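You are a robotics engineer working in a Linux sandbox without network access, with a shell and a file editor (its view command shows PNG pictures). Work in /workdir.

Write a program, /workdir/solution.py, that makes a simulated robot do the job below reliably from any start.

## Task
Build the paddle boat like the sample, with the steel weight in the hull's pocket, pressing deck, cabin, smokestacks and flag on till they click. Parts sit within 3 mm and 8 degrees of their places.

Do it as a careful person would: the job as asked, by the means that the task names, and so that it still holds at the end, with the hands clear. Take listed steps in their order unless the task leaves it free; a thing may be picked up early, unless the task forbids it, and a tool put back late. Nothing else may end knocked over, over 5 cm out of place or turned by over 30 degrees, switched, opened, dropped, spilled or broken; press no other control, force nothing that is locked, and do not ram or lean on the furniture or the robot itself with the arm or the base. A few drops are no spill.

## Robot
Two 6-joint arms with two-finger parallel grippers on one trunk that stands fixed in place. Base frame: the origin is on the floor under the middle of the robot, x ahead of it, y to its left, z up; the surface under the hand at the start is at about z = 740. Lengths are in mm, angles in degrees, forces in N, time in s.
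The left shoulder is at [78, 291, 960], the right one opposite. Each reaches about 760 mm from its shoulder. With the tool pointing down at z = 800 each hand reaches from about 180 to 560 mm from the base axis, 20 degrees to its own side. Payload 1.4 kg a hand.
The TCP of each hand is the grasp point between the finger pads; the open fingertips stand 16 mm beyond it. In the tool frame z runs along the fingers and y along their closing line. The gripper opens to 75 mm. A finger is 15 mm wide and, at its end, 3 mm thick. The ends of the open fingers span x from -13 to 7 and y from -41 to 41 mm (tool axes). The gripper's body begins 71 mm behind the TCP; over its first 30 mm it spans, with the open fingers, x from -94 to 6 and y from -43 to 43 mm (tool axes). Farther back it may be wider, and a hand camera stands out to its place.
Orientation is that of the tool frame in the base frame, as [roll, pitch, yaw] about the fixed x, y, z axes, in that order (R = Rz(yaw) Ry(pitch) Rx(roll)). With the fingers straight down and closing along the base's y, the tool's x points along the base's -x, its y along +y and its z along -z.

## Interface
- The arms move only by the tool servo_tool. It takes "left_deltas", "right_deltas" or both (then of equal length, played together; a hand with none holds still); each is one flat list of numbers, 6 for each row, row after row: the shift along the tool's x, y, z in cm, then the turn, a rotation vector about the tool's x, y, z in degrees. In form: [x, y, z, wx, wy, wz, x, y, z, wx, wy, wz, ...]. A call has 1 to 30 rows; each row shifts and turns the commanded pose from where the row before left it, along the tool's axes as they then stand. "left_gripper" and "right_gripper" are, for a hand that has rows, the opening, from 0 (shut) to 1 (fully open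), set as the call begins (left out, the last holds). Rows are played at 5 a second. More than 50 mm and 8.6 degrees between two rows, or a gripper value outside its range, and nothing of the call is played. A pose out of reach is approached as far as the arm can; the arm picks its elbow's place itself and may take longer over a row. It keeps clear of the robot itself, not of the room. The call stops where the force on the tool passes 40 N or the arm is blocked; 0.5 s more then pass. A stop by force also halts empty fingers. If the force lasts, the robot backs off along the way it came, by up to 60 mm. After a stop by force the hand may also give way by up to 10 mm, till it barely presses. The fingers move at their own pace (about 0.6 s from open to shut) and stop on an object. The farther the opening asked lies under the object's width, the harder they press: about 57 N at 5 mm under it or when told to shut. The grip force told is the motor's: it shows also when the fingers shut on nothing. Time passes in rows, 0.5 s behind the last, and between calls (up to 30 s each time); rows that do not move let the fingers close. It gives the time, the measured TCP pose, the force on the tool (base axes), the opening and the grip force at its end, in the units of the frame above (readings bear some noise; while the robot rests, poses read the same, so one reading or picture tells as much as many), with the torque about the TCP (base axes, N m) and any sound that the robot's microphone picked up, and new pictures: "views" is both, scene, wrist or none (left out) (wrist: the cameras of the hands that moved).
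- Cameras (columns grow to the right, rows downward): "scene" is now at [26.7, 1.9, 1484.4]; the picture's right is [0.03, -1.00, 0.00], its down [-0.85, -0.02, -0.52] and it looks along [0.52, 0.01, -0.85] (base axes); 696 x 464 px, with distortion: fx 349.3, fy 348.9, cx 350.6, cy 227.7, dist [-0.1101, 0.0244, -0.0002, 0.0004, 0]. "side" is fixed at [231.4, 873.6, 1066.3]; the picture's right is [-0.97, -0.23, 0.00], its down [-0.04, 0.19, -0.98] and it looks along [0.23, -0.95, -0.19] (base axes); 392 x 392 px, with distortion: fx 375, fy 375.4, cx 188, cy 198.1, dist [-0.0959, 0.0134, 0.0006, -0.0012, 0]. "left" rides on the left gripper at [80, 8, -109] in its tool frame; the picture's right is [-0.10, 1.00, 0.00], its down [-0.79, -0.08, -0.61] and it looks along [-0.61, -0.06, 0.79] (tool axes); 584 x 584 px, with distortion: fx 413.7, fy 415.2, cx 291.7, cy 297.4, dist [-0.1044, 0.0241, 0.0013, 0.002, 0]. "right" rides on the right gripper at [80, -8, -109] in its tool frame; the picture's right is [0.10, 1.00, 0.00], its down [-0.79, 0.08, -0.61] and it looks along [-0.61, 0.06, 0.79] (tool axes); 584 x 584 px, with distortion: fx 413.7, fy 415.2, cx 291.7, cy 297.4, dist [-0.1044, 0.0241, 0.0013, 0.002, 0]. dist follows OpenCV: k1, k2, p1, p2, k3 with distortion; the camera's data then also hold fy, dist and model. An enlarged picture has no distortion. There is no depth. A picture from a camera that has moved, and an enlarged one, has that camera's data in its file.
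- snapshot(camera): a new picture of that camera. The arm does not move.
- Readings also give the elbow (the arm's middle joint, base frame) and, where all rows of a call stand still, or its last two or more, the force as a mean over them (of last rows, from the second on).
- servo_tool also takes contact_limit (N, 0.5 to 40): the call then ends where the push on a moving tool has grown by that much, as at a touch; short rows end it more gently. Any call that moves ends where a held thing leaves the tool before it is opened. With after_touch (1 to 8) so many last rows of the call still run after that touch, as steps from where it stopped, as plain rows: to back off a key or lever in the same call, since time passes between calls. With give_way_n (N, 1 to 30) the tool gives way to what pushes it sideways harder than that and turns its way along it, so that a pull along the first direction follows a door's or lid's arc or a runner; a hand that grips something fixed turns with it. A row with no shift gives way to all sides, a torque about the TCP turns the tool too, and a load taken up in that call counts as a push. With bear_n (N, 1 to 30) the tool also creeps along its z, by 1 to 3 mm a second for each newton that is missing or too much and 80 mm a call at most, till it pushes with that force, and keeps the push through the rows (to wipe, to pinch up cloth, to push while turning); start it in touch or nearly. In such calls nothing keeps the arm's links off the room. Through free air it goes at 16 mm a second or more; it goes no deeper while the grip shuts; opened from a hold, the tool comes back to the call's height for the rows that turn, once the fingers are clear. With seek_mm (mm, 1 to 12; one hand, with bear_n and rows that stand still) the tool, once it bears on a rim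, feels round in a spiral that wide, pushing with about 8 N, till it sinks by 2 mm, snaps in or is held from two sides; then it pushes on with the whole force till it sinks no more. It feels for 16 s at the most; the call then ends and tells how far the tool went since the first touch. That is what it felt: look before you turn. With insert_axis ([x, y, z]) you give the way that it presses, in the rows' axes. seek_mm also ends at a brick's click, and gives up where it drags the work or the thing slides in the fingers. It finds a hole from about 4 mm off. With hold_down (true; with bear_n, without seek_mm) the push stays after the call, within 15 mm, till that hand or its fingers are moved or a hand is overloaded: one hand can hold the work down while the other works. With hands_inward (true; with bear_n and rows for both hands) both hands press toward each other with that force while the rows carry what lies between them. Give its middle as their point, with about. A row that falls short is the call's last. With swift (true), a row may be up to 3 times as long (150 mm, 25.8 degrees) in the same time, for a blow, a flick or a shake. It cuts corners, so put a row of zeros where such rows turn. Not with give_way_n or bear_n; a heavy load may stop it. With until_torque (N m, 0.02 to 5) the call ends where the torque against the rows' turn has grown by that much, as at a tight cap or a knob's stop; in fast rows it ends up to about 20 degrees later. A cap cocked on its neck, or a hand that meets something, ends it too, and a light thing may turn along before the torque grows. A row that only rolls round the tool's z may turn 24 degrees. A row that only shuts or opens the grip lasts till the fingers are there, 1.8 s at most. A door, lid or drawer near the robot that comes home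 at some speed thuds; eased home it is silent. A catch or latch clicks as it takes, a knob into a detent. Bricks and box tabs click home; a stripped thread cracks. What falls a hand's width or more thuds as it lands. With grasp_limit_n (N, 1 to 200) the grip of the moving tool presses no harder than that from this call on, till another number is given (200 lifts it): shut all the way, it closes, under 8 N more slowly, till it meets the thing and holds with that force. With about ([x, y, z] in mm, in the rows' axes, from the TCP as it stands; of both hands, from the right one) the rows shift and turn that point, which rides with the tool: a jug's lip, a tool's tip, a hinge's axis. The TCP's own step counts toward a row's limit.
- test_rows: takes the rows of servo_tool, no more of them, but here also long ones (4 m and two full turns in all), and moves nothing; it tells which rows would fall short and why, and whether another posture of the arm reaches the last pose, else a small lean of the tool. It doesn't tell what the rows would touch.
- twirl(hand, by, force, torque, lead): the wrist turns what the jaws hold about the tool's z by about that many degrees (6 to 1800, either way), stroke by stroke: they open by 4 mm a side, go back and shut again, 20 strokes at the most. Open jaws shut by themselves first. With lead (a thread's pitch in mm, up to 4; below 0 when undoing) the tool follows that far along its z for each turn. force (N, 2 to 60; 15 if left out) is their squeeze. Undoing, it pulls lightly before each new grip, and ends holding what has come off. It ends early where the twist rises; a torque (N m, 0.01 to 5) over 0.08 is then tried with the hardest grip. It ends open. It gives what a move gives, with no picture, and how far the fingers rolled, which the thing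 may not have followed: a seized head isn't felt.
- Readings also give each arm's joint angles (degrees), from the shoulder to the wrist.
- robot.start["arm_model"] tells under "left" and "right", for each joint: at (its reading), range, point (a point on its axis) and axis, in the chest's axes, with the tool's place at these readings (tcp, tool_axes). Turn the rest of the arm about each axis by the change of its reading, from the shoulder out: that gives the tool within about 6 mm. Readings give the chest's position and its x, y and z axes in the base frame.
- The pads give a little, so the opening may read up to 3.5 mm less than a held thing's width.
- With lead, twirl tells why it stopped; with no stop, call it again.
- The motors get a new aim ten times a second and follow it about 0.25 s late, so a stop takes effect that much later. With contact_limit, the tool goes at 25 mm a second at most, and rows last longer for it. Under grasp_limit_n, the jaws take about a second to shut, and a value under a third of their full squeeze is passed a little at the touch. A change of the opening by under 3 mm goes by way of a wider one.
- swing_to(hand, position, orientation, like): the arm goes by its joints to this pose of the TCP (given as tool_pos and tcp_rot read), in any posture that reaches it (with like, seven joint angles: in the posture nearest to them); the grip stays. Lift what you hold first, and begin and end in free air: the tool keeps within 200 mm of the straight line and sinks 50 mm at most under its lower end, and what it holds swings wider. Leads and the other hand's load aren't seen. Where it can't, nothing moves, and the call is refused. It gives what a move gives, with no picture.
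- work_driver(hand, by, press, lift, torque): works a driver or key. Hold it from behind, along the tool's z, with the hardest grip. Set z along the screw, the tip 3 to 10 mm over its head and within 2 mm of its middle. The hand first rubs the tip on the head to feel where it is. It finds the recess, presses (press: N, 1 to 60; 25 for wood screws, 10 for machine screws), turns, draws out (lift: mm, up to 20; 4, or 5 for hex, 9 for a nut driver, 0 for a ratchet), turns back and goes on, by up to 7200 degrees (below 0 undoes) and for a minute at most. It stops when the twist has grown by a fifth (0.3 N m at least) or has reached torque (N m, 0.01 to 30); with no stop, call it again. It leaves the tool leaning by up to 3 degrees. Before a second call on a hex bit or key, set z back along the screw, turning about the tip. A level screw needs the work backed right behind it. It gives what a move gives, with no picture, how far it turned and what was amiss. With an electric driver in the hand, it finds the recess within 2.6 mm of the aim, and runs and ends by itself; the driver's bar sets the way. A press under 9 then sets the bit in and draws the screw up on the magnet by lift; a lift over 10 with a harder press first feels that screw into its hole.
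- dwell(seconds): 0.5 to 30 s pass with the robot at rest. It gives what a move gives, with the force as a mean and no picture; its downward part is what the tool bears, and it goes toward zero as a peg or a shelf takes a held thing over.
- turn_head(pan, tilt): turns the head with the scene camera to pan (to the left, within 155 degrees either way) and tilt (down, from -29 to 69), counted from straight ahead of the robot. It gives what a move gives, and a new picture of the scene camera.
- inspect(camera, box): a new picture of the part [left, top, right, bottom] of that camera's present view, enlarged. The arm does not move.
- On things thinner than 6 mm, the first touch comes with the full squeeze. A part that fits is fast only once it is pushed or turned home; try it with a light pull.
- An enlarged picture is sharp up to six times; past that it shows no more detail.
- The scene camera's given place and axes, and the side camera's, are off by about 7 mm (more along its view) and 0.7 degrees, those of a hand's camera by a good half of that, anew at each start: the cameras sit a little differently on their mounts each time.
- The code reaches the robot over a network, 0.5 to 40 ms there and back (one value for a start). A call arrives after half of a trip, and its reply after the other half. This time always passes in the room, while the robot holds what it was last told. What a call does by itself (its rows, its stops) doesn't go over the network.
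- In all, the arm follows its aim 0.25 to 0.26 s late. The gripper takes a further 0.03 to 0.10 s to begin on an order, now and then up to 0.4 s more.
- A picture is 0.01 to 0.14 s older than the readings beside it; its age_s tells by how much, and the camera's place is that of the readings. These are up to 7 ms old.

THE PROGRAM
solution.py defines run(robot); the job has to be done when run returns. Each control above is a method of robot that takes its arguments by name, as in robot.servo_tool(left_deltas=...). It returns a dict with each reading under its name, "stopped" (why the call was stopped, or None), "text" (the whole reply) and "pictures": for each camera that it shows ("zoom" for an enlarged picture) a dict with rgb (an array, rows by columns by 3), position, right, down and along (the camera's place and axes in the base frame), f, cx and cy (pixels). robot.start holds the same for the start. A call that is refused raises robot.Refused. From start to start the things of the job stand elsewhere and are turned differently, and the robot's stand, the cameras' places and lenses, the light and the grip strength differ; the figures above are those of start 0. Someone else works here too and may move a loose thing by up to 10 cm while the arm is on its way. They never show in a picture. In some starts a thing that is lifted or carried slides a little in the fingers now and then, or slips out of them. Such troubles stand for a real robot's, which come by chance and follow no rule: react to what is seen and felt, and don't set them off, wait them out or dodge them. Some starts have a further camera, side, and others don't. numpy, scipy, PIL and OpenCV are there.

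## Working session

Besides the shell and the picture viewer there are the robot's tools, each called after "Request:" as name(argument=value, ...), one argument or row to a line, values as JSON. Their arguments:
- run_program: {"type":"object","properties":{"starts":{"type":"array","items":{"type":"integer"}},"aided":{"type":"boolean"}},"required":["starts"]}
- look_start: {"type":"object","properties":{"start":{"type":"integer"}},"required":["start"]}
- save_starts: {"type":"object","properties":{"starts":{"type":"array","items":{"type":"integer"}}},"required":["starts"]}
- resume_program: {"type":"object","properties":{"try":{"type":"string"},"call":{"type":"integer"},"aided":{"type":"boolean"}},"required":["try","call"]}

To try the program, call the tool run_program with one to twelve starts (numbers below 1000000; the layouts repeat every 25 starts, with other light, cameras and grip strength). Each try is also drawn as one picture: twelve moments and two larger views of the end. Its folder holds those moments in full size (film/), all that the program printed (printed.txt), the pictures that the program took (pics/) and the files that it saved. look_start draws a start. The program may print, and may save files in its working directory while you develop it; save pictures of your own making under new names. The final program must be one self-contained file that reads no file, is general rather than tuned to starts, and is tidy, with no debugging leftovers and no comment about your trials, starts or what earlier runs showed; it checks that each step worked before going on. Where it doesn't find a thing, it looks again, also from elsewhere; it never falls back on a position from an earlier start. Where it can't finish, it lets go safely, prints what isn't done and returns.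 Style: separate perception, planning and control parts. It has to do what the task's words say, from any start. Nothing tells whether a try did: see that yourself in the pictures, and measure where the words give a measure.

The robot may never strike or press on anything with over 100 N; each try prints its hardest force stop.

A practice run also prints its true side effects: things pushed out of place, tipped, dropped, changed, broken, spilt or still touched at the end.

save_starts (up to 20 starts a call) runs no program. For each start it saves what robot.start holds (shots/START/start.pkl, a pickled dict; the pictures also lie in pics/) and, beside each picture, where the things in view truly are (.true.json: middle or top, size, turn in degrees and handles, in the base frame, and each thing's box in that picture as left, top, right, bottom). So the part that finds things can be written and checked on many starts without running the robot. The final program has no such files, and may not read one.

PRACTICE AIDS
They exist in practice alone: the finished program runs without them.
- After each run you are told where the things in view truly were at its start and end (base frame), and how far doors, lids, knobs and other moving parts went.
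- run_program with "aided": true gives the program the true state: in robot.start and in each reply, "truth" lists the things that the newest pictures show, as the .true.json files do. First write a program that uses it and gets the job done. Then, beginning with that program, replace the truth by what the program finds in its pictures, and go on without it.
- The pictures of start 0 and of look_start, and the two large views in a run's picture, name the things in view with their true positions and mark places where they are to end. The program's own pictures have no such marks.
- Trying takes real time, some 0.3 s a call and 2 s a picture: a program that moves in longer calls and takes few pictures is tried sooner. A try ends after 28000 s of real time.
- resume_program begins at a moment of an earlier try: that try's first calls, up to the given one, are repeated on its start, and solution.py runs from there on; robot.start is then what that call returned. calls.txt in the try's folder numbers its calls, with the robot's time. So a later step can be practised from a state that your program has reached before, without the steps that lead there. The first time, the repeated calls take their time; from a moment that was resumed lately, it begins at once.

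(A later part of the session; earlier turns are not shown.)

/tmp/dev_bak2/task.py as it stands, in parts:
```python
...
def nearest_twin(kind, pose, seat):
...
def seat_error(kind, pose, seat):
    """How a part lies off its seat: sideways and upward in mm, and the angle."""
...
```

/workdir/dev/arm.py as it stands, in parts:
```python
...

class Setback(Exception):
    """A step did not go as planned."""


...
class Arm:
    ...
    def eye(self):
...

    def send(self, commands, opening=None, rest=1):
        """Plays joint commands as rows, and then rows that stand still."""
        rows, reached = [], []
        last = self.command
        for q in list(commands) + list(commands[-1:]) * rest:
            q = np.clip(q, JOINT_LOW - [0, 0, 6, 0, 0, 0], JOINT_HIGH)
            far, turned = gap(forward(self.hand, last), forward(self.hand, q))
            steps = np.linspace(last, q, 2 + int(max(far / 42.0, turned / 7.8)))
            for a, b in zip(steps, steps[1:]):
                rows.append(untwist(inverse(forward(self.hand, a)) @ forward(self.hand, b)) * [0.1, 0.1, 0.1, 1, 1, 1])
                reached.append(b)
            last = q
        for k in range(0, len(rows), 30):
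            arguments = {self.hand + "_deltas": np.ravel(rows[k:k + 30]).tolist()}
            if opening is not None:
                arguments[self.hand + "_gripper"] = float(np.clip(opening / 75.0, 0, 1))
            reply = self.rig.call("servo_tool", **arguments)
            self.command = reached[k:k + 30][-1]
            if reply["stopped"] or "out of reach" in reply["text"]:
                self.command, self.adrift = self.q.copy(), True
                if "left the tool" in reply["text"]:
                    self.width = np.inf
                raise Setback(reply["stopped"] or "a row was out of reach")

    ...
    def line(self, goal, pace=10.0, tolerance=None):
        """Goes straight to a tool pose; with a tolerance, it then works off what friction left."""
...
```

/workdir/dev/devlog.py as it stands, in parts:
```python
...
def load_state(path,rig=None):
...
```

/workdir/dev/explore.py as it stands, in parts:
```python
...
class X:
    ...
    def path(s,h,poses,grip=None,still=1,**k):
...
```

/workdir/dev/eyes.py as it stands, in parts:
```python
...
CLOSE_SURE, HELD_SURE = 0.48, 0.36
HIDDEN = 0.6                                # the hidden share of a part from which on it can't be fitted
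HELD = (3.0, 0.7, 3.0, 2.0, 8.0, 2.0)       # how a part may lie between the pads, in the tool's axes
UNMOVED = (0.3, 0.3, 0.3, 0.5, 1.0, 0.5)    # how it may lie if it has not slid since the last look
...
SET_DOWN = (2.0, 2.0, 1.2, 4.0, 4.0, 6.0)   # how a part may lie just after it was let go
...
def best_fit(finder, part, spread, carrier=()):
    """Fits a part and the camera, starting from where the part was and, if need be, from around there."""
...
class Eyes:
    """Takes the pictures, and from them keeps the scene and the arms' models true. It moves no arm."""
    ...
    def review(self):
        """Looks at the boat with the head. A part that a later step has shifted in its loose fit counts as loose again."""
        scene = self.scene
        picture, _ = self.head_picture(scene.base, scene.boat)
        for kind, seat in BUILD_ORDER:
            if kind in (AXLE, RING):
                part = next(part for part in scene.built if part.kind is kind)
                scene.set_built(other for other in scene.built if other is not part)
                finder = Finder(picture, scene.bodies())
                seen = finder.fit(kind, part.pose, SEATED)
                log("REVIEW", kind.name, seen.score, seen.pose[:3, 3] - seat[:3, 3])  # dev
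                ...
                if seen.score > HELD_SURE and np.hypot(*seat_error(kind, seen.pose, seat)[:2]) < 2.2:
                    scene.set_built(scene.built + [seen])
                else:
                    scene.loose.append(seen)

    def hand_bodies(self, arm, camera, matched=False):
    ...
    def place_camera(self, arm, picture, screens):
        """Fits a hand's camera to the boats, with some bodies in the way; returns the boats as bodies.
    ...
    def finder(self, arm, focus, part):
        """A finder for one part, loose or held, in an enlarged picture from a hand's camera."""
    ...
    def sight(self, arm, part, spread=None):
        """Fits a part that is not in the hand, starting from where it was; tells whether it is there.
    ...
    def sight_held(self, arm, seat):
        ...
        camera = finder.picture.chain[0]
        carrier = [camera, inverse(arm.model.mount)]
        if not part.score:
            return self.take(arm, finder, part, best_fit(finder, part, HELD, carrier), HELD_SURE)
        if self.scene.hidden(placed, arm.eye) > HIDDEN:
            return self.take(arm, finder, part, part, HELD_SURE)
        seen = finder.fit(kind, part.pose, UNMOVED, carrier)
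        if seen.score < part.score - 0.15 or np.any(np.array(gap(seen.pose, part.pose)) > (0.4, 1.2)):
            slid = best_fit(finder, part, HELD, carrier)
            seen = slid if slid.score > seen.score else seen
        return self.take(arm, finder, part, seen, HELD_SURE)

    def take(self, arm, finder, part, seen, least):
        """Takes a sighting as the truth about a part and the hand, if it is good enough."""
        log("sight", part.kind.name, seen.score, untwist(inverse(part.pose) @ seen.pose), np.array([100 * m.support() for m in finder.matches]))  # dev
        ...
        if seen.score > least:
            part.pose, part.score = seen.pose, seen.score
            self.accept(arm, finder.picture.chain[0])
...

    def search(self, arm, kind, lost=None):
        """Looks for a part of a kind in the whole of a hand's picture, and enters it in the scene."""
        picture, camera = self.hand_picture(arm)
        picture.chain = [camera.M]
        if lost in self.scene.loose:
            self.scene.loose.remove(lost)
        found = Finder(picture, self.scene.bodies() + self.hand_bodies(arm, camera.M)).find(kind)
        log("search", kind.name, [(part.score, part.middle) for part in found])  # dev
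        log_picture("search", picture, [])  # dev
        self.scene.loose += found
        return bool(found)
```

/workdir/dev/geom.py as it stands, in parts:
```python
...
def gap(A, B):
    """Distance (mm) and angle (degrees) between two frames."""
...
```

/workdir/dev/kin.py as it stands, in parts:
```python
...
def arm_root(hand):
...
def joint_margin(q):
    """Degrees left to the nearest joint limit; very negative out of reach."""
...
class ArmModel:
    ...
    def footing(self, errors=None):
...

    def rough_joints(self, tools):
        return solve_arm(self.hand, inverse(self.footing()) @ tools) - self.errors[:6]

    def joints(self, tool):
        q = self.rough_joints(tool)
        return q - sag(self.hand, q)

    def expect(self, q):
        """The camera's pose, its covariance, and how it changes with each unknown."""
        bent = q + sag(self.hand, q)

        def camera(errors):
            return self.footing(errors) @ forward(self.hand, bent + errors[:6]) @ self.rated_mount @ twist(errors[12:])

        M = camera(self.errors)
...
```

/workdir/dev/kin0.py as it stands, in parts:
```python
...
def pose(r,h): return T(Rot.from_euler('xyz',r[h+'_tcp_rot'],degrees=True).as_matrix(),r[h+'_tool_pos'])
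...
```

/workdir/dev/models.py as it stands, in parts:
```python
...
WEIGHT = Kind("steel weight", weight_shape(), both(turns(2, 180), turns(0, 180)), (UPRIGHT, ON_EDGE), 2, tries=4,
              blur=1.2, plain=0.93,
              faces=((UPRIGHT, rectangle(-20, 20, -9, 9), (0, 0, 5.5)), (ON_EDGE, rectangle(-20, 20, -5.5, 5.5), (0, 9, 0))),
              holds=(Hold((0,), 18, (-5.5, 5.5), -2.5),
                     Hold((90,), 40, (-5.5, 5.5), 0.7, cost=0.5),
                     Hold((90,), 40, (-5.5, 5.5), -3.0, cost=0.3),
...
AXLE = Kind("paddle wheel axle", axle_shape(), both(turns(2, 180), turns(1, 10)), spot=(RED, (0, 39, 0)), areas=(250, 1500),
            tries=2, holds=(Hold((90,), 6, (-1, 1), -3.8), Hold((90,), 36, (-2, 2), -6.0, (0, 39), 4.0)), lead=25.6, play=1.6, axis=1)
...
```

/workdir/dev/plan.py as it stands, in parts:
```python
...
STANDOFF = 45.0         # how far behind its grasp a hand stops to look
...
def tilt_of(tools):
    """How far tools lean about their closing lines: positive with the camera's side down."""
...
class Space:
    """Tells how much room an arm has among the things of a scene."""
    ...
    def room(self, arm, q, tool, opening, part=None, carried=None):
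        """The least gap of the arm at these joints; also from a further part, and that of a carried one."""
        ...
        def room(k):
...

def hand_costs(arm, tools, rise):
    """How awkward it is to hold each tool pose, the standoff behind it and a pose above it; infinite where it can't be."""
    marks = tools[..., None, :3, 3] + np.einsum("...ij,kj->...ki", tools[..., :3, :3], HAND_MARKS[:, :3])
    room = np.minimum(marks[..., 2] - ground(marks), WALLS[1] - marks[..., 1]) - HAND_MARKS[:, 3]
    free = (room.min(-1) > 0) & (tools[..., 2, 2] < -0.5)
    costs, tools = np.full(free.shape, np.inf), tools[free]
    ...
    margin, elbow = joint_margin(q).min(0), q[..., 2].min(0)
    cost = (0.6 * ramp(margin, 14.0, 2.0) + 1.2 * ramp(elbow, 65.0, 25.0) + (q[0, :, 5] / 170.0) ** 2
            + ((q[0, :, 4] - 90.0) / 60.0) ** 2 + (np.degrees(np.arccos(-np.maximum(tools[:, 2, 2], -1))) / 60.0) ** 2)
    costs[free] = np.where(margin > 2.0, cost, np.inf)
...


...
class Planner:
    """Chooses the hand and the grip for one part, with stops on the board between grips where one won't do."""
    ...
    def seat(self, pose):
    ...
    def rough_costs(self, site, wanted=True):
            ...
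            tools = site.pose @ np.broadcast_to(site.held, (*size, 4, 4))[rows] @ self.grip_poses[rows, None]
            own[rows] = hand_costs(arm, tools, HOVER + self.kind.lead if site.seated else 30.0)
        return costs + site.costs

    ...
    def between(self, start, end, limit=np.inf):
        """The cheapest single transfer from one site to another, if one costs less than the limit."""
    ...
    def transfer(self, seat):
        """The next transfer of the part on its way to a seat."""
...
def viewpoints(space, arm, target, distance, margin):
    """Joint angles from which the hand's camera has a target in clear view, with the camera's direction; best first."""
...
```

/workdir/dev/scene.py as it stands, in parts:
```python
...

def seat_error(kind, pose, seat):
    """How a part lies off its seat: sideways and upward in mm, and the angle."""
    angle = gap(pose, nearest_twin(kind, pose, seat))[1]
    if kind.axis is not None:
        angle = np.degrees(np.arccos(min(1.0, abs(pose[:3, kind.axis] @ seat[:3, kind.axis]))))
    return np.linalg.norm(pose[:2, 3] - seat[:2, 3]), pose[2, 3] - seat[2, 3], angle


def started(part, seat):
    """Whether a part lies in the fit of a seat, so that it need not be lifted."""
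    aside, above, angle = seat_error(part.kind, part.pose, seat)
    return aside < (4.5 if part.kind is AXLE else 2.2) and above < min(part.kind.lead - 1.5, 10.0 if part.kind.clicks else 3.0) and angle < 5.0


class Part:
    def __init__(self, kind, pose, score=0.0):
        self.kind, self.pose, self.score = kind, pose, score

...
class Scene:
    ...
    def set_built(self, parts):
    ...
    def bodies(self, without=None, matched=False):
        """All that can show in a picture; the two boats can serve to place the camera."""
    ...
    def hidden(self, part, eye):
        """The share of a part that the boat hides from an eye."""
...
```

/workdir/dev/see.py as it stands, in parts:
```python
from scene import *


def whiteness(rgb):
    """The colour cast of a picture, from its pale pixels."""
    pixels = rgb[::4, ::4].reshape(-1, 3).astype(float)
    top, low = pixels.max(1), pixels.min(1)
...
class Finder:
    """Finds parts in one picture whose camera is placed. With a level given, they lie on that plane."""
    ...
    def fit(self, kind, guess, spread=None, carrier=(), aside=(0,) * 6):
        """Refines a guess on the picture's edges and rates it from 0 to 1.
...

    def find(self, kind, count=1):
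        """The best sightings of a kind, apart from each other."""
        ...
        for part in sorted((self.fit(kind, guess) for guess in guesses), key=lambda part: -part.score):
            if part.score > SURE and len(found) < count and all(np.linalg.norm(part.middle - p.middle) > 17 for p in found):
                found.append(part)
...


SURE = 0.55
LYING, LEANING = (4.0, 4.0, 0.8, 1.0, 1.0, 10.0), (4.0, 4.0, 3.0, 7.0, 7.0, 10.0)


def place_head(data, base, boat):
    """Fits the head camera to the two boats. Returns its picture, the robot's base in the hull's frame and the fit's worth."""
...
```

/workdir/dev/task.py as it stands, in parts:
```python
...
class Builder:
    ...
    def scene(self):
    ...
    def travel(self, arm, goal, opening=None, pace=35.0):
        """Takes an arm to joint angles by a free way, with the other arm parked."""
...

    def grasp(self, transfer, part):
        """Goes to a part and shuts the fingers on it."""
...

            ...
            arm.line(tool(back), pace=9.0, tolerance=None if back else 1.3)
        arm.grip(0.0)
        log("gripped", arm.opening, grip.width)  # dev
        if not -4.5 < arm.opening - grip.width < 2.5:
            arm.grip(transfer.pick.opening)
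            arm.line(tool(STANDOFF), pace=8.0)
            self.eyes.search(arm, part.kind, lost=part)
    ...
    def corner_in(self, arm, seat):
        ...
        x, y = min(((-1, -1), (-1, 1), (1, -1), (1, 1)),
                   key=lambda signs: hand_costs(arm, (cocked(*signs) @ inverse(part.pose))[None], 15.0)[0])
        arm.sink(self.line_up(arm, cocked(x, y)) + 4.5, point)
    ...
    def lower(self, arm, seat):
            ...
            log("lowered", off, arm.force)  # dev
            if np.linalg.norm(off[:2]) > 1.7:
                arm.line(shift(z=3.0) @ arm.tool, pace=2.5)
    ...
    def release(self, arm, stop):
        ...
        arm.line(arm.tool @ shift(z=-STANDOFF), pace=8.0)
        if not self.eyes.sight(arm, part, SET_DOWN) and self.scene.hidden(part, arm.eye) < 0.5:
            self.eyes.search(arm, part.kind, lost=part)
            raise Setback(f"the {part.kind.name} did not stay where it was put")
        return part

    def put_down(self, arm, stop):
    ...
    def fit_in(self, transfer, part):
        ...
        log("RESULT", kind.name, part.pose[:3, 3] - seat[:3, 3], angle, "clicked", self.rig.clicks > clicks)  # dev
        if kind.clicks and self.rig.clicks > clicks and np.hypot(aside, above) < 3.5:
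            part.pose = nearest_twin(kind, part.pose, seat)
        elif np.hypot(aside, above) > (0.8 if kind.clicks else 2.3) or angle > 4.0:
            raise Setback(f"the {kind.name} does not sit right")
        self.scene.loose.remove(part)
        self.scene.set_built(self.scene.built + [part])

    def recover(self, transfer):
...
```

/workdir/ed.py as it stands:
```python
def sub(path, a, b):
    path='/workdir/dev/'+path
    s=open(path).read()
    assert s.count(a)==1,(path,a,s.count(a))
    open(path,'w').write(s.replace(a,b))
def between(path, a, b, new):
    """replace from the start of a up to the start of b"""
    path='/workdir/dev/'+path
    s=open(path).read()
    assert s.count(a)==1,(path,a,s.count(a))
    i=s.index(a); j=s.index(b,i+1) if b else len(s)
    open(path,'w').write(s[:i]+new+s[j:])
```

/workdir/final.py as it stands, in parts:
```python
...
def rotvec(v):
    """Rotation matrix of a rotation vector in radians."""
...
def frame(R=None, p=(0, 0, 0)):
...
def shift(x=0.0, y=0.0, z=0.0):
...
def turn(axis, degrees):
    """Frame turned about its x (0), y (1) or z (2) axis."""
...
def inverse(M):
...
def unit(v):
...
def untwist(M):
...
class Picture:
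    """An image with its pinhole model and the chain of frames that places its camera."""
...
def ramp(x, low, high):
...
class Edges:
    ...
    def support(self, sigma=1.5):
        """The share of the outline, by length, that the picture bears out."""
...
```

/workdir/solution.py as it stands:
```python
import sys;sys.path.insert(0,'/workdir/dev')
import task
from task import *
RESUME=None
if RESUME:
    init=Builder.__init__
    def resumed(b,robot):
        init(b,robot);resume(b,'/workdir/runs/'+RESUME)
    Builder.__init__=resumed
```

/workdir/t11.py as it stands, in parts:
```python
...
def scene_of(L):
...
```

View /workdir/v/a.png

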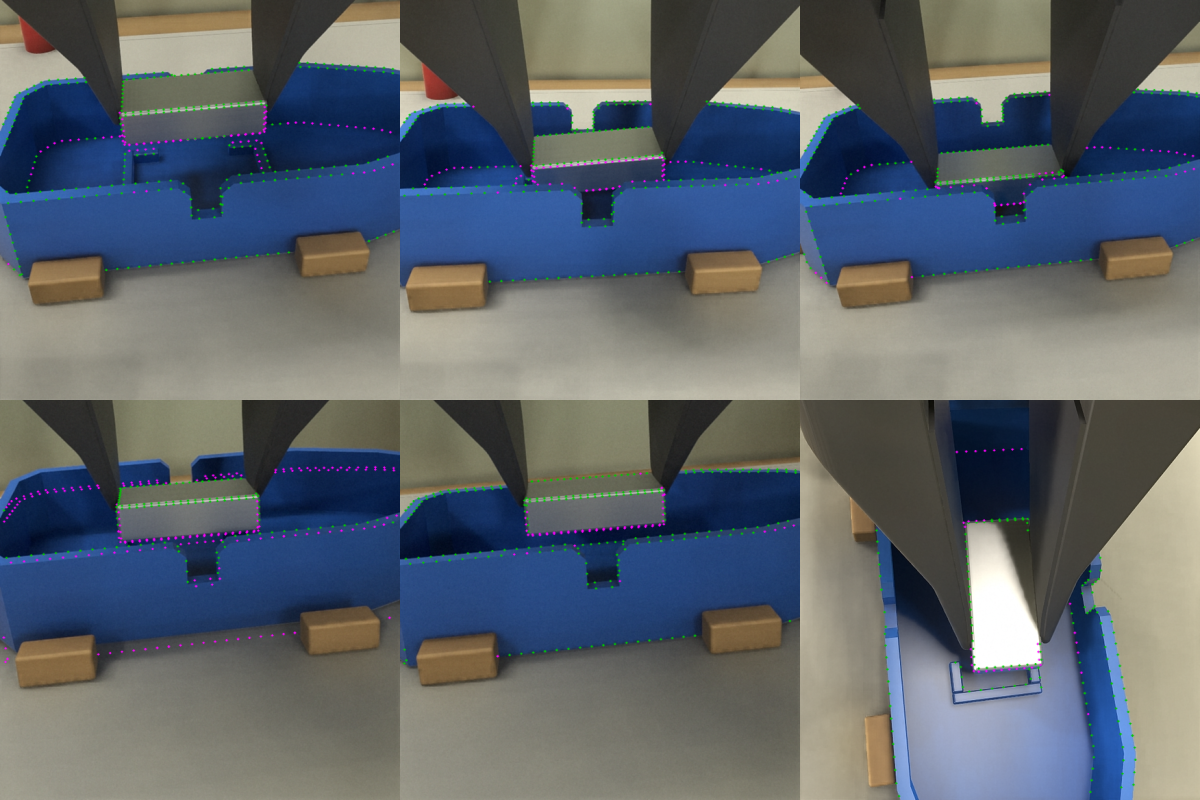

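```bash
cd /workdir && cat > t24.py <<'E'
from t11 import *
from task import *
sc,arms=scene_of(17);part=[p for p in sc.loose if p.kind is WEIGHT][0];P=Planner(sc,arms,part);seat=BUILD_ORDER[0][1];a=arms[0]
def cocked(x,y):
    corner = seat[:3, 3] + WEIGHT.shape.high * [x, y, -1]
    return shift(*(corner - [2.0 * x, 2.0 * y, 0])) @ turn(1, 3.5 * x) @ turn(0, -6.0 * y) @ shift(*-corner)
for g in P.grips:
    if g.width==40 and g.firm and 24<tilt_of(g.pose)<52:
        for tw in WEIGHT.twins:
            T=seat@tw@g.pose
            if T[1,2]>0.2 and T[2,2]<0:
                def f(M):
                    q=a.model.rough_joints(M);return '%.1f/%.0f'%(P.space.room(a,np.nan_to_num(q,nan=50),M,40),q[2])
                print('t%.0f c%.1f'%(tilt_of(g.pose),g.cost),T[:3,3],'seat',f(T),'cocked near',f(cocked(1,-1)@T),'far',f(cocked(1,1)@T))
E
python t24.py
```

```text
t25 c0.5 [-19.   -3.7  25.6] seat 1.6/nan cocked near 2.1/nan far 2.6/nan
t30 c0.5 [-19.   -4.4  25.4] seat 1.6/nan cocked near 2.3/nan far 2.5/nan
t35 c0.5 [-19.   -5.   25.1] seat 1.6/24 cocked near 2.2/44 far 2.4/nan
t40 c0.5 [-19.   -5.7  24.6] seat 1.6/46 cocked near 2.4/56 far 2.3/nan
t45 c0.5 [-19.   -6.4  24. ] seat 1.5/58 cocked near 1.9/66 far 2.2/38
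t50 c0.5 [-19.   -7.   23.4] seat 1.6/67 cocked near -9.5/73 far 2.3/52
t25 c0.3 [-19.   -4.3  21.9] seat -0.7/nan cocked near -0.1/nan far -0.1/nan
t30 c0.3 [-19.   -4.8  21.7] seat -0.7/nan cocked near -0.1/nan far -0.1/nan
t35 c0.3 [-19.   -5.4  21.4] seat -0.7/25 cocked near -0.1/44 far -0.1/nan
t40 c0.3 [-19.   -5.9  20.9] seat -0.7/46 cocked near -0.1/56 far -0.1/nan
t45 c0.3 [-19.   -6.3  20.3] seat -0.7/58 cocked near -0.7/65 far -0.1/38
t50 c0.3 [-19.   -6.6  19.7] seat -0.9/67 cocked near -13.1/72 far -0.1/53
```

```bash
cd /workdir && cat > t25.py <<'E'
# weight after release: seated hypothesis vs free fit
import sys,glob,re;sys.path.insert(0,'/workdir/dev')
from task import *
import eyes as E_
E_.log=lambda *a:None
seat=BUILD_ORDER[0][1]
for lg in sorted(glob.glob('runs/02[1-4]*/log.txt')):
  for l in open(lg):
    if 'RESULT steel' in l:
        n=int(l.split()[0]);v=lg[:-7]+'v%03d.pkl'%n
        try: d=load_state(v)
        except Exception as e: continue
        sc=d['scene'];sc.set_built(sc.built);arm=d['arm']
        e=Eyes.__new__(Eyes);e.scene=sc;e.white=d['white']
        e.hand_picture=lambda arm,focus=None:(Picture(d['data'],[d['camera']],d['white'][arm.hand]),d['camera'])
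        part=[p for p in sc.loose if p.kind is WEIGHT][-1]
        f=e.finder(arm,None,part);M=d['camera'].M
        free=best_fit(f,part,SET_DOWN);s1=f.matches[0].support(2.0)
        d['camera'].M=M
        tight=f.fit(WEIGHT,nearest_twin(WEIGHT,part.pose,seat),(0.7,0.7,0.15,0.3,0.3,1.0));s2=f.matches[0].support(2.0)
        print(lg[5:17],n,'hid %.2f'%sc.hidden(part,arm.eye),'free %.2f %.2f'%(free.score,s1),free.pose[:3,3]-seat[:3,3],'%.1f'%seat_error(WEIGHT,free.pose,seat)[2],'| tight %.2f %.2f'%(tight.score,s2),tight.pose[:3,3]-seat[:3,3],'%.1f'%seat_error(WEIGHT,tight.pose,seat)[2])
E
python t25.py
```

```text
022_start58/ 81 hid 0.00 free 0.94 0.73 [ 0.4 -0.2  0. ] 0.4 | tight 0.92 0.65 [ 0.4 -0.2  0. ] 0.4
022_start79/ 66 hid 0.11 free 0.94 0.77 [0.3 1.1 0. ] 1.3 | tight 0.95 0.78 [0.4 1.1 0.1] 0.1
022_start80/ 101 hid 0.00 free 0.98 0.71 [-0.  -0.5  0.2] 1.0 | tight 0.99 0.79 [-0.1 -0.   0. ] 0.8
023_start58/ 53 hid 0.00 free 0.94 0.72 [ 0.2 -0.6 -0.1] 0.2 | tight 0.94 0.72 [ 0.1 -0.5 -0. ] 0.1
023_start76/ 55 hid 0.00 free 0.99 0.89 [-1.  -0.4 -0.7] 1.7 | tight 0.93 0.73 [-0.1 -0.2 -0. ] 0.0
023_start80/ 52 hid 0.00 free 1.00 0.96 [-1.1 -0.4 -0.2] 0.9 | tight 1.00 0.96 [-0.9 -0.4  0.1] 0.5
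024_start101 48 hid 0.00 free 0.98 0.88 [ 0.1 -0.6 -0.2] 1.1 | tight 0.99 0.76 [ 0.2 -0.7 -0. ] 0.2
024_start102 68 hid 0.00 free 0.98 0.85 [ 0.6 -0.7  0.2] 4.8 | tight 0.74 0.64 [ 1.1 -0.6 -0. ] 0.6
024_start102 86 hid 0.00 free 0.99 0.83 [ 0.2 -0.5  0.2] 6.5 | tight 0.78 0.61 [ 1.2 -0.6 -0. ] 0.3
024_start102 115 hid 0.00 free 0.99 0.80 [ 0.9 -0.6  0.5] 6.7 | tight 0.81 0.62 [-0.3 -0.6  0. ] 0.4
024_start102 159 hid 0.00 free 0.99 0.81 [-1.1 -0.2 -1.8] 1.3 | tight 0.99 0.88 [ 0.3 -0.  -0. ] 0.2
024_start103 51 hid 0.00 free 0.98 0.83 [-1.4 -0.1 -1.1] 1.5 | tight 0.99 0.81 [-0.3 -0.3 -0. ] 0.3
024_start111 89 hid 0.00 free 0.89 0.68 [0.5 0.7 2.4] 9.6 | tight 0.63 0.30 [-0.4  0.1  0. ] 0.0
024_start111 116 hid 0.04 free 0.97 0.75 [ 0.6 -0.2  0.7] 1.2 | tight 0.97 0.79 [0.5 0.4 0. ] 0.0
024_start113 51 hid 0.00 free 1.00 0.99 [ 0.5 -0.4  1.6] 0.8 | tight 0.99 0.88 [-0.8 -0.2  0. ] 0.4
024_start116 63 hid 0.33 free 0.94 0.81 [0.2 0.5 0.1] 0.9 | tight 0.95 0.77 [0.2 0.6 0. ] 0.2
024_start118 80 hid 0.00 free 0.94 0.80 [-0.6 -0.9  1. ] 1.0 | tight 0.95 0.78 [-0.3 -0.1 -0. ] 0.2
024_start123 52 hid 0.00 free 0.98 0.94 [ 0.3  0.5 -0.6] 0.2 | tight 0.98 0.90 [-0.   0.5 -0. ] 0.2
024_start124 49 hid 0.00 free 0.94 0.70 [ 0.9 -0.1  0.2] 0.2 | tight 0.93 0.69 [ 1.1 -0.1  0.1] 0.1
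```

```bash
cd /workdir && cat > /tmp/e2.py <<'E'
import sys;sys.path.insert(0,'/workdir')
from ed import *
between('scene.py','def seat_error(','def started(','''def seat_error(kind, pose, seat):
    """How a part lies off its seat: sideways and upward in mm, and the angle."""
    def off_axis(axis):
        return np.degrees(np.arccos(min(1.0, abs(pose[:3, axis] @ seat[:3, axis]))))

    angle = gap(pose, nearest_twin(kind, pose, seat))[1] if kind.axis is None else off_axis(kind.axis)
    if kind is WEIGHT:
        angle = max(off_axis(0), angle / 2)     # its roll is seen only half as well
    return np.linalg.norm(pose[:2, 3] - seat[:2, 3]), pose[2, 3] - seat[2, 3], angle


def unspun(kind, pose, like):
    """A part's pose; if the part is round, turned about its axis to lie like another."""
    return pose if kind.axis is None else pose @ turn(kind.axis, untwist(inverse(pose) @ like)[3 + kind.axis])


''')
sub('eyes.py','part.pose, part.score = seen.pose, seen.score','part.pose, part.score = unspun(part.kind, seen.pose, part.pose), seen.score')
sub('eyes.py','''        picture.chain = [camera.M]
        if lost in self.scene.loose:
            self.scene.loose.remove(lost)
        found = Finder(picture, self.scene.bodies() + self.hand_bodies(arm, camera.M)).find(kind)
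''','''        if lost in self.scene.loose:
            self.scene.loose.remove(lost)
        self.place_camera(arm, picture, self.scene.bodies()[2:] + self.hand_bodies(arm, camera))
        picture.chain = [camera.M]
        found = Finder(picture, self.scene.bodies() + self.hand_bodies(arm, camera.M)).find(kind, 1, max(SURE, kind.plain - 0.2))
''')
sub('see.py','def find(self, kind, count=1):','def find(self, kind, count=1, least=SURE):')
sub('see.py','if part.score > SURE and','if part.score > least and')
sub('see.py','''SURE = 0.55
LYING, LEANING = (4.0, 4.0, 0.8, 1.0, 1.0, 10.0), (4.0, 4.0, 3.0, 7.0, 7.0, 10.0)


''','')
sub('see.py','from scene import *\n','''from scene import *

SURE = 0.55                                 # the least score of a find
LYING = (4.0, 4.0, 0.8, 1.0, 1.0, 10.0)     # how far a part at rest may lie off a guess
LEANING = (4.0, 4.0, 3.0, 7.0, 7.0, 10.0)   # the same for one that leans
''')
between('arm.py','    def joints(self, tool):','    def send(','''    def joints(self, tool):
        """Joint angles for a tool pose. Rather than stretch the arm out, the tool leans outward a little."""
        tool = inverse(self.bias) @ tool
        across = unit(np.cross(tool[:3, 3] - self.model.footing()[:3] @ np.r_[arm_root(self.hand), 1], [0, 0, 1]))
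        for lean in np.arange(0.0, 12.0, 0.5):
            q = self.model.joints(frame(rotvec(np.radians(lean) * across) @ tool[:3, :3], tool[:3, 3]))
            if q[2] > STRETCHED and joint_margin(q) > -3.0:
                return q
        raise Setback("a pose is out of reach")

''')
sub('arm.py','class Setback(','STRETCHED = 30.0    # the elbow angle under which the arm gets hard to steer\n\n\nclass Setback(')
sub('plan.py','''    cost = (0.6 * ramp(margin, 14.0, 2.0) + 1.2 * ramp(elbow, 65.0, 25.0) + (q[0, :, 5] / 170.0) ** 2
            + ((q[0, :, 4] - 90.0) / 60.0) ** 2''','''    cost = (0.6 * ramp(margin, 14.0, 2.0) + 1.2 * ramp(elbow, 65.0, 25.0) + fine * 3.0 * ramp(elbow, 52.0, 28.0) ** 2
            + (q[0, :, 5] / 170.0) ** 2 + ((q[0, :, 4] - 90.0) / 60.0) ** 2
           ''')
sub('plan.py','def hand_costs(arm, tools, rise):','def hand_costs(arm, tools, rise, fine):')
sub('plan.py','''infinite where it can't be."""
    marks''','''infinite where it can't be.

    For fine work, a stretched arm counts for more."""
    marks''')
sub('plan.py','if site.seated else 30.0)','if site.seated else 30.0, site.seated)')
sub('task.py','[None], 15.0)[0])','[None], 15.0, True)[0])')
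between('task.py','    def grasp(self','        arm.grip(0.0)','''    def peer(self, arm, part):
        """Takes a hand to where its camera sees as much as it can of a part in or behind the boat."""
        views = viewpoints(Space(self.scene, self.arms), arm, part.middle, 180.0, 15.0)
        if views:
            self.travel(arm, min((q for q, _ in views), key=lambda q: round(4 * self.scene.hidden(part, arm.model.eye(q)))))

    def confirm(self, arm, part, spread=None):
        """Makes sure that a loose part lies about where it is thought to."""
        if not self.eyes.sight(arm, part, spread):
            self.eyes.search(arm, part.kind, lost=part)
            raise Setback(f"the {part.kind.name} is not where it was")

    def grasp(self, transfer, part):
        """Goes to a part and shuts the fingers on it."""
        arm, grip = transfer.arm, transfer.grip
        planned = part.pose
        twin = inverse(planned) @ transfer.pick.pose

        def tool(back=0.0):
            return part.pose @ twin @ grip.pose @ shift(z=-back)

        arm.bias = np.eye(4)
        if self.scene.hidden(part, arm.model.eye(arm.joints(tool(STANDOFF)))) > HIDDEN / 2:
            self.peer(arm, part)
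            self.confirm(arm, part)
        self.travel(arm, arm.joints(tool(STANDOFF)), transfer.pick.opening)
        for back in (STANDOFF - 12.0, 0.0):
            self.confirm(arm, part)
            if gap(planned, part.pose)[0] > 10.0 or gap(planned, part.pose)[1] > 14.0:
                raise Setback(f"the {part.kind.name} lies otherwise than planned")
            arm.line(tool(back), pace=9.0, tolerance=None if back else 1.3)
''')
sub('task.py','< 2.5:\n            arm.grip(transfer.pick.opening)','< 0.3:\n            arm.grip(transfer.pick.opening)')
sub('task.py','if np.linalg.norm(off[:2]) > 1.7:','if arm.held.kind is AXLE and np.linalg.norm(off[:2]) > 1.7:')
sub('task.py','''        if not self.eyes.sight(arm, part, SET_DOWN) and self.scene.hidden(part, arm.eye) < 0.5:
            self.eyes.search(arm, part.kind, lost=part)
            raise Setback(f"the {part.kind.name} did not stay where it was put")
        return part
''','''        if self.scene.hidden(part, arm.eye) > 0.75 * HIDDEN:
            self.peer(arm, part)
        self.confirm(arm, part, SET_DOWN)
        return part
''')
sub('task.py','''        if kind.clicks and self.rig.clicks > clicks and np.hypot(aside, above) < 3.5:
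            part.pose = nearest_twin(kind, part.pose, seat)
        elif np.hypot(aside, above) > (0.8 if kind.clicks else 2.3) or angle > 4.0:
            raise Setback(f"the {kind.name} does not sit right")
        self.scene.loose.remove(part)
        self.scene.set_built(self.scene.built + [part])
''','''        if kind.clicks and self.rig.clicks > clicks:
            sits = np.hypot(aside, above) < 3.5
        else:
            sits = np.hypot(aside, above) < (0.8 if kind.clicks else 2.3) and angle < 4.0
        if not sits:
            raise Setback(f"the {kind.name} does not sit right")
        self.scene.loose.remove(part)
        self.scene.set_built(self.scene.built + [Part(kind, seat)])
''')
sub('eyes.py','scene.set_built(scene.built + [seen])','scene.set_built(scene.built + [part])')
sub('kin.py','    def rough_joints(','''    def eye(self, q):
        return (self.tool(q) @ self.mount)[:3, 3]

    def rough_joints(''')
E
python /tmp/e2.py && grep -n "fine \* 3" -A3 dev/plan.py && python t20.py weight 12 17 21 22 | awk '/layout/{n=0} n++<5'
```

```text
192:    cost = (0.6 * ramp(margin, 14.0, 2.0) + 1.2 * ramp(elbow, 65.0, 25.0) + fine * 3.0 * ramp(elbow, 52.0, 28.0) ** 2
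193-            + (q[0, :, 5] / 170.0) ** 2 + ((q[0, :, 4] - 90.0) / 60.0) ** 2
194-            + (np.degrees(np.arccos(-np.maximum(tools[:, 2, 2], -1))) / 60.0) ** 2)
195-    costs[free] = np.where(margin > 2.0, cost, np.inf)
layout 12 [575.  56. 752.]
  steel weight
      l w40 t25 c4.1 el54/51 j5 100 j6 23 hid 0.48 op64
      l w40 t30 c4.4 el65/63 j5 103 j6 23 hid 0.67 op64
      l w18 t-20 c4.5 el38/36 j5 71 j6 105 hid 0.00 op28
layout 17 [625.   6. 752.]
  steel weight
      l w40 t40 c6.7 el46/44 j5 108 j6 23 hid 0.89 op64
      l w40 t45 c7.0 el58/57 j5 111 j6 22 hid 0.89 op64
      l w40 t50 c8.7 el67/66 j5 113 j6 21 hid 0.96 op64
layout 21 [575. -44. 752.]
  steel weight
      r w40 t30 c4.8 el50/48 j5 105 j6 27 hid 0.59 op64
      r w40 t35 c5.1 el62/60 j5 107 j6 27 hid 0.70 op64
      r w40 t40 c5.7 el71/70 j5 110 j6 26 hid 0.85 op64
layout 22 [625.  56. 752.]
  steel weight
      l w40 t35 c5.8 el50/48 j5 104 j6 20 hid 0.85 op64
      l w40 t40 c5.9 el62/60 j5 106 j6 20 hid 0.89 op64
      l w40 t45 c6.7 el71/70 j5 108 j6 19 hid 0.89 op64
```

```bash
cd /workdir && python - <<'E'
import sys;sys.path.insert(0,'/workdir')
from ed import *
between('eyes.py','''        if not part.score:
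            return self.take(arm, finder, part, best_fit''','''        return self.take(arm, finder, part, seen, HELD_SURE)''','''        if self.scene.hidden(placed, arm.eye) > HIDDEN:
            seen = Part(kind, part.pose, 1.0)
        elif not part.score:
            seen = best_fit(finder, part, HELD, carrier)
        else:
            seen = finder.fit(kind, part.pose, UNMOVED, carrier)
            if seen.score < part.score - 0.15 or np.any(np.array(gap(seen.pose, part.pose)) > (0.4, 1.2)):
                slid = best_fit(finder, part, HELD, carrier)
                seen = slid if slid.score > seen.score + 0.05 else seen
''')
sub('eyes.py','''        carrier = [camera, inverse(arm.model.mount)]
        if self''','''        carrier = [camera, inverse(arm.model.mount)]
        log("  hidden", self.scene.hidden(placed, arm.eye))  # dev
        if self''')
E
python t22.py 024_start117 38f 42 48 024_start119 47 53 57 | grep -v -e camera -e "   t"
```

```text
024_start117 38f
  0     0   placed 0.84 False [-1.1  -0.48  0.43 -0.18 -0.06 -0.18]
  0     0   hidden 0.00
  0     0 sight steel weight 0.96 [-0.09  0.8   0.05  2.88  1.42 -0.13] [82.9  86.17]
024_start117 42
  0     0   placed 0.82 False [ 0.38 -1.35  0.19 -0.29 -0.05  0.03]
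  0     0   hidden 0.41
  0     0 sight steel weight 0.85 [-0.08  1.29  3.86 -5.76  0.21 -0.19] [39.41 83.16]
024_start117 48
  0     0   placed 0.67 False [ 0.56  0.    0.11 -0.21  0.01 -0.03]
  0     0   hidden 0.44
  0     0 sight steel weight 0.54 [ 0.01 -0.02 -0.07  0.01 -0.03  0.  ] [31.44 72.8 ]
024_start119 47
  0     0   placed 0.84 False [-0.38  1.33  1.34 -0.11 -0.12 -0.05]
  0     0   hidden 0.11
  0     0 sight steel weight 1.00 [-0.13 -0.11 -0.19 -0.61 -0.05  0.02] [99.9  86.82]
024_start119 53
  0     0   placed 0.86 False [-1.31 -0.55 -1.   -0.09 -0.18 -0.07]
  0     0   hidden 0.26
  0     0 sight steel weight 0.84 [-0.   -0.04 -0.03  0.46  0.02 -0.01] [71.13 89.51]
024_start119 57
  0     0   placed 0.86 True [ 0.66 -2.53 -0.57  0.29 -0.08  0.13]
  0     0   hidden 0.15
  0     0 sight steel weight 0.87 [-0.02  0.01  0.01 -0.21 -0.01 -0.01] [72.43 89.04]
```

View /workdir/v/a.png

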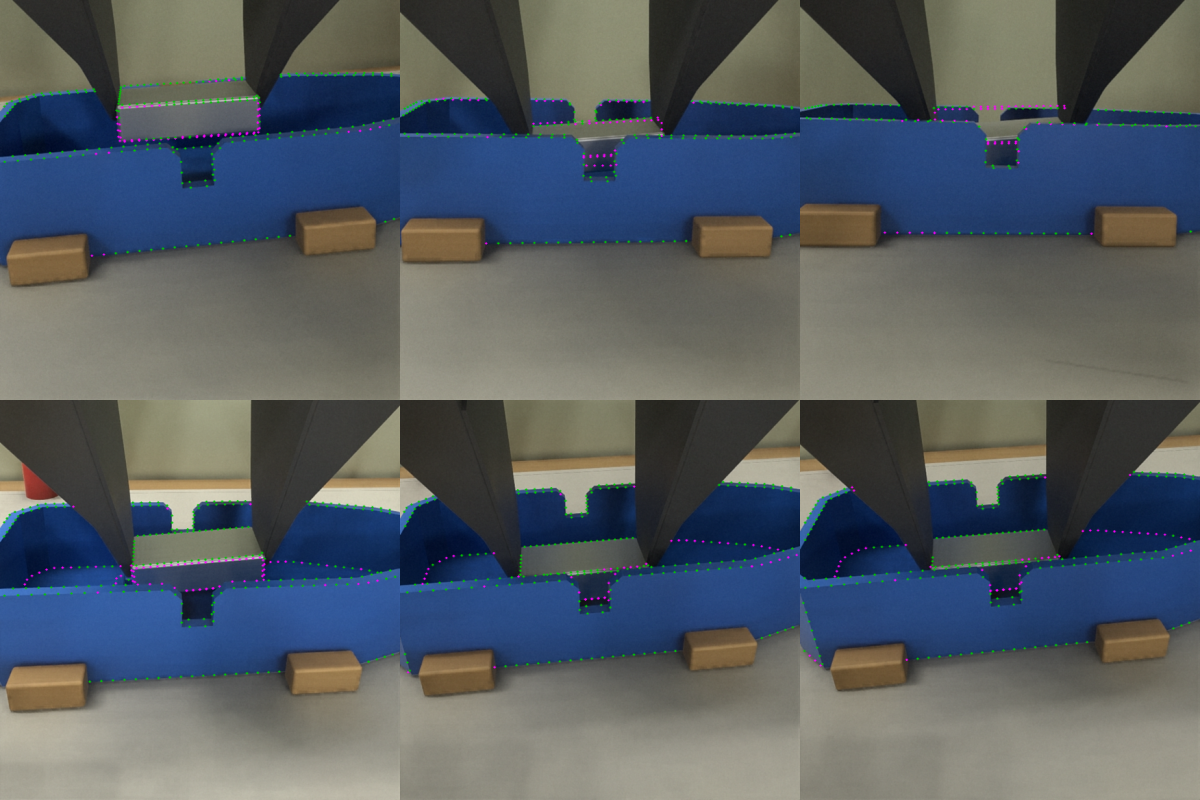

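```bash
cd /workdir && python - <<'E'
import sys;sys.path.insert(0,'/workdir')
from ed import *
sub('eyes.py','if self.scene.hidden(placed, arm.eye) > HIDDEN:','if self.scene.hidden(placed, arm.eye) > HIDDEN / 2:')
sub('eyes.py','''        log("  hidden", self.scene.hidden(placed, arm.eye))  # dev
''','')
E
python build.py && python -c "import final" && cat solution.py | head -5
```

```text
import sys;sys.path.insert(0,'/workdir/dev')
import task
from task import *
RESUME=None
if RESUME:
```

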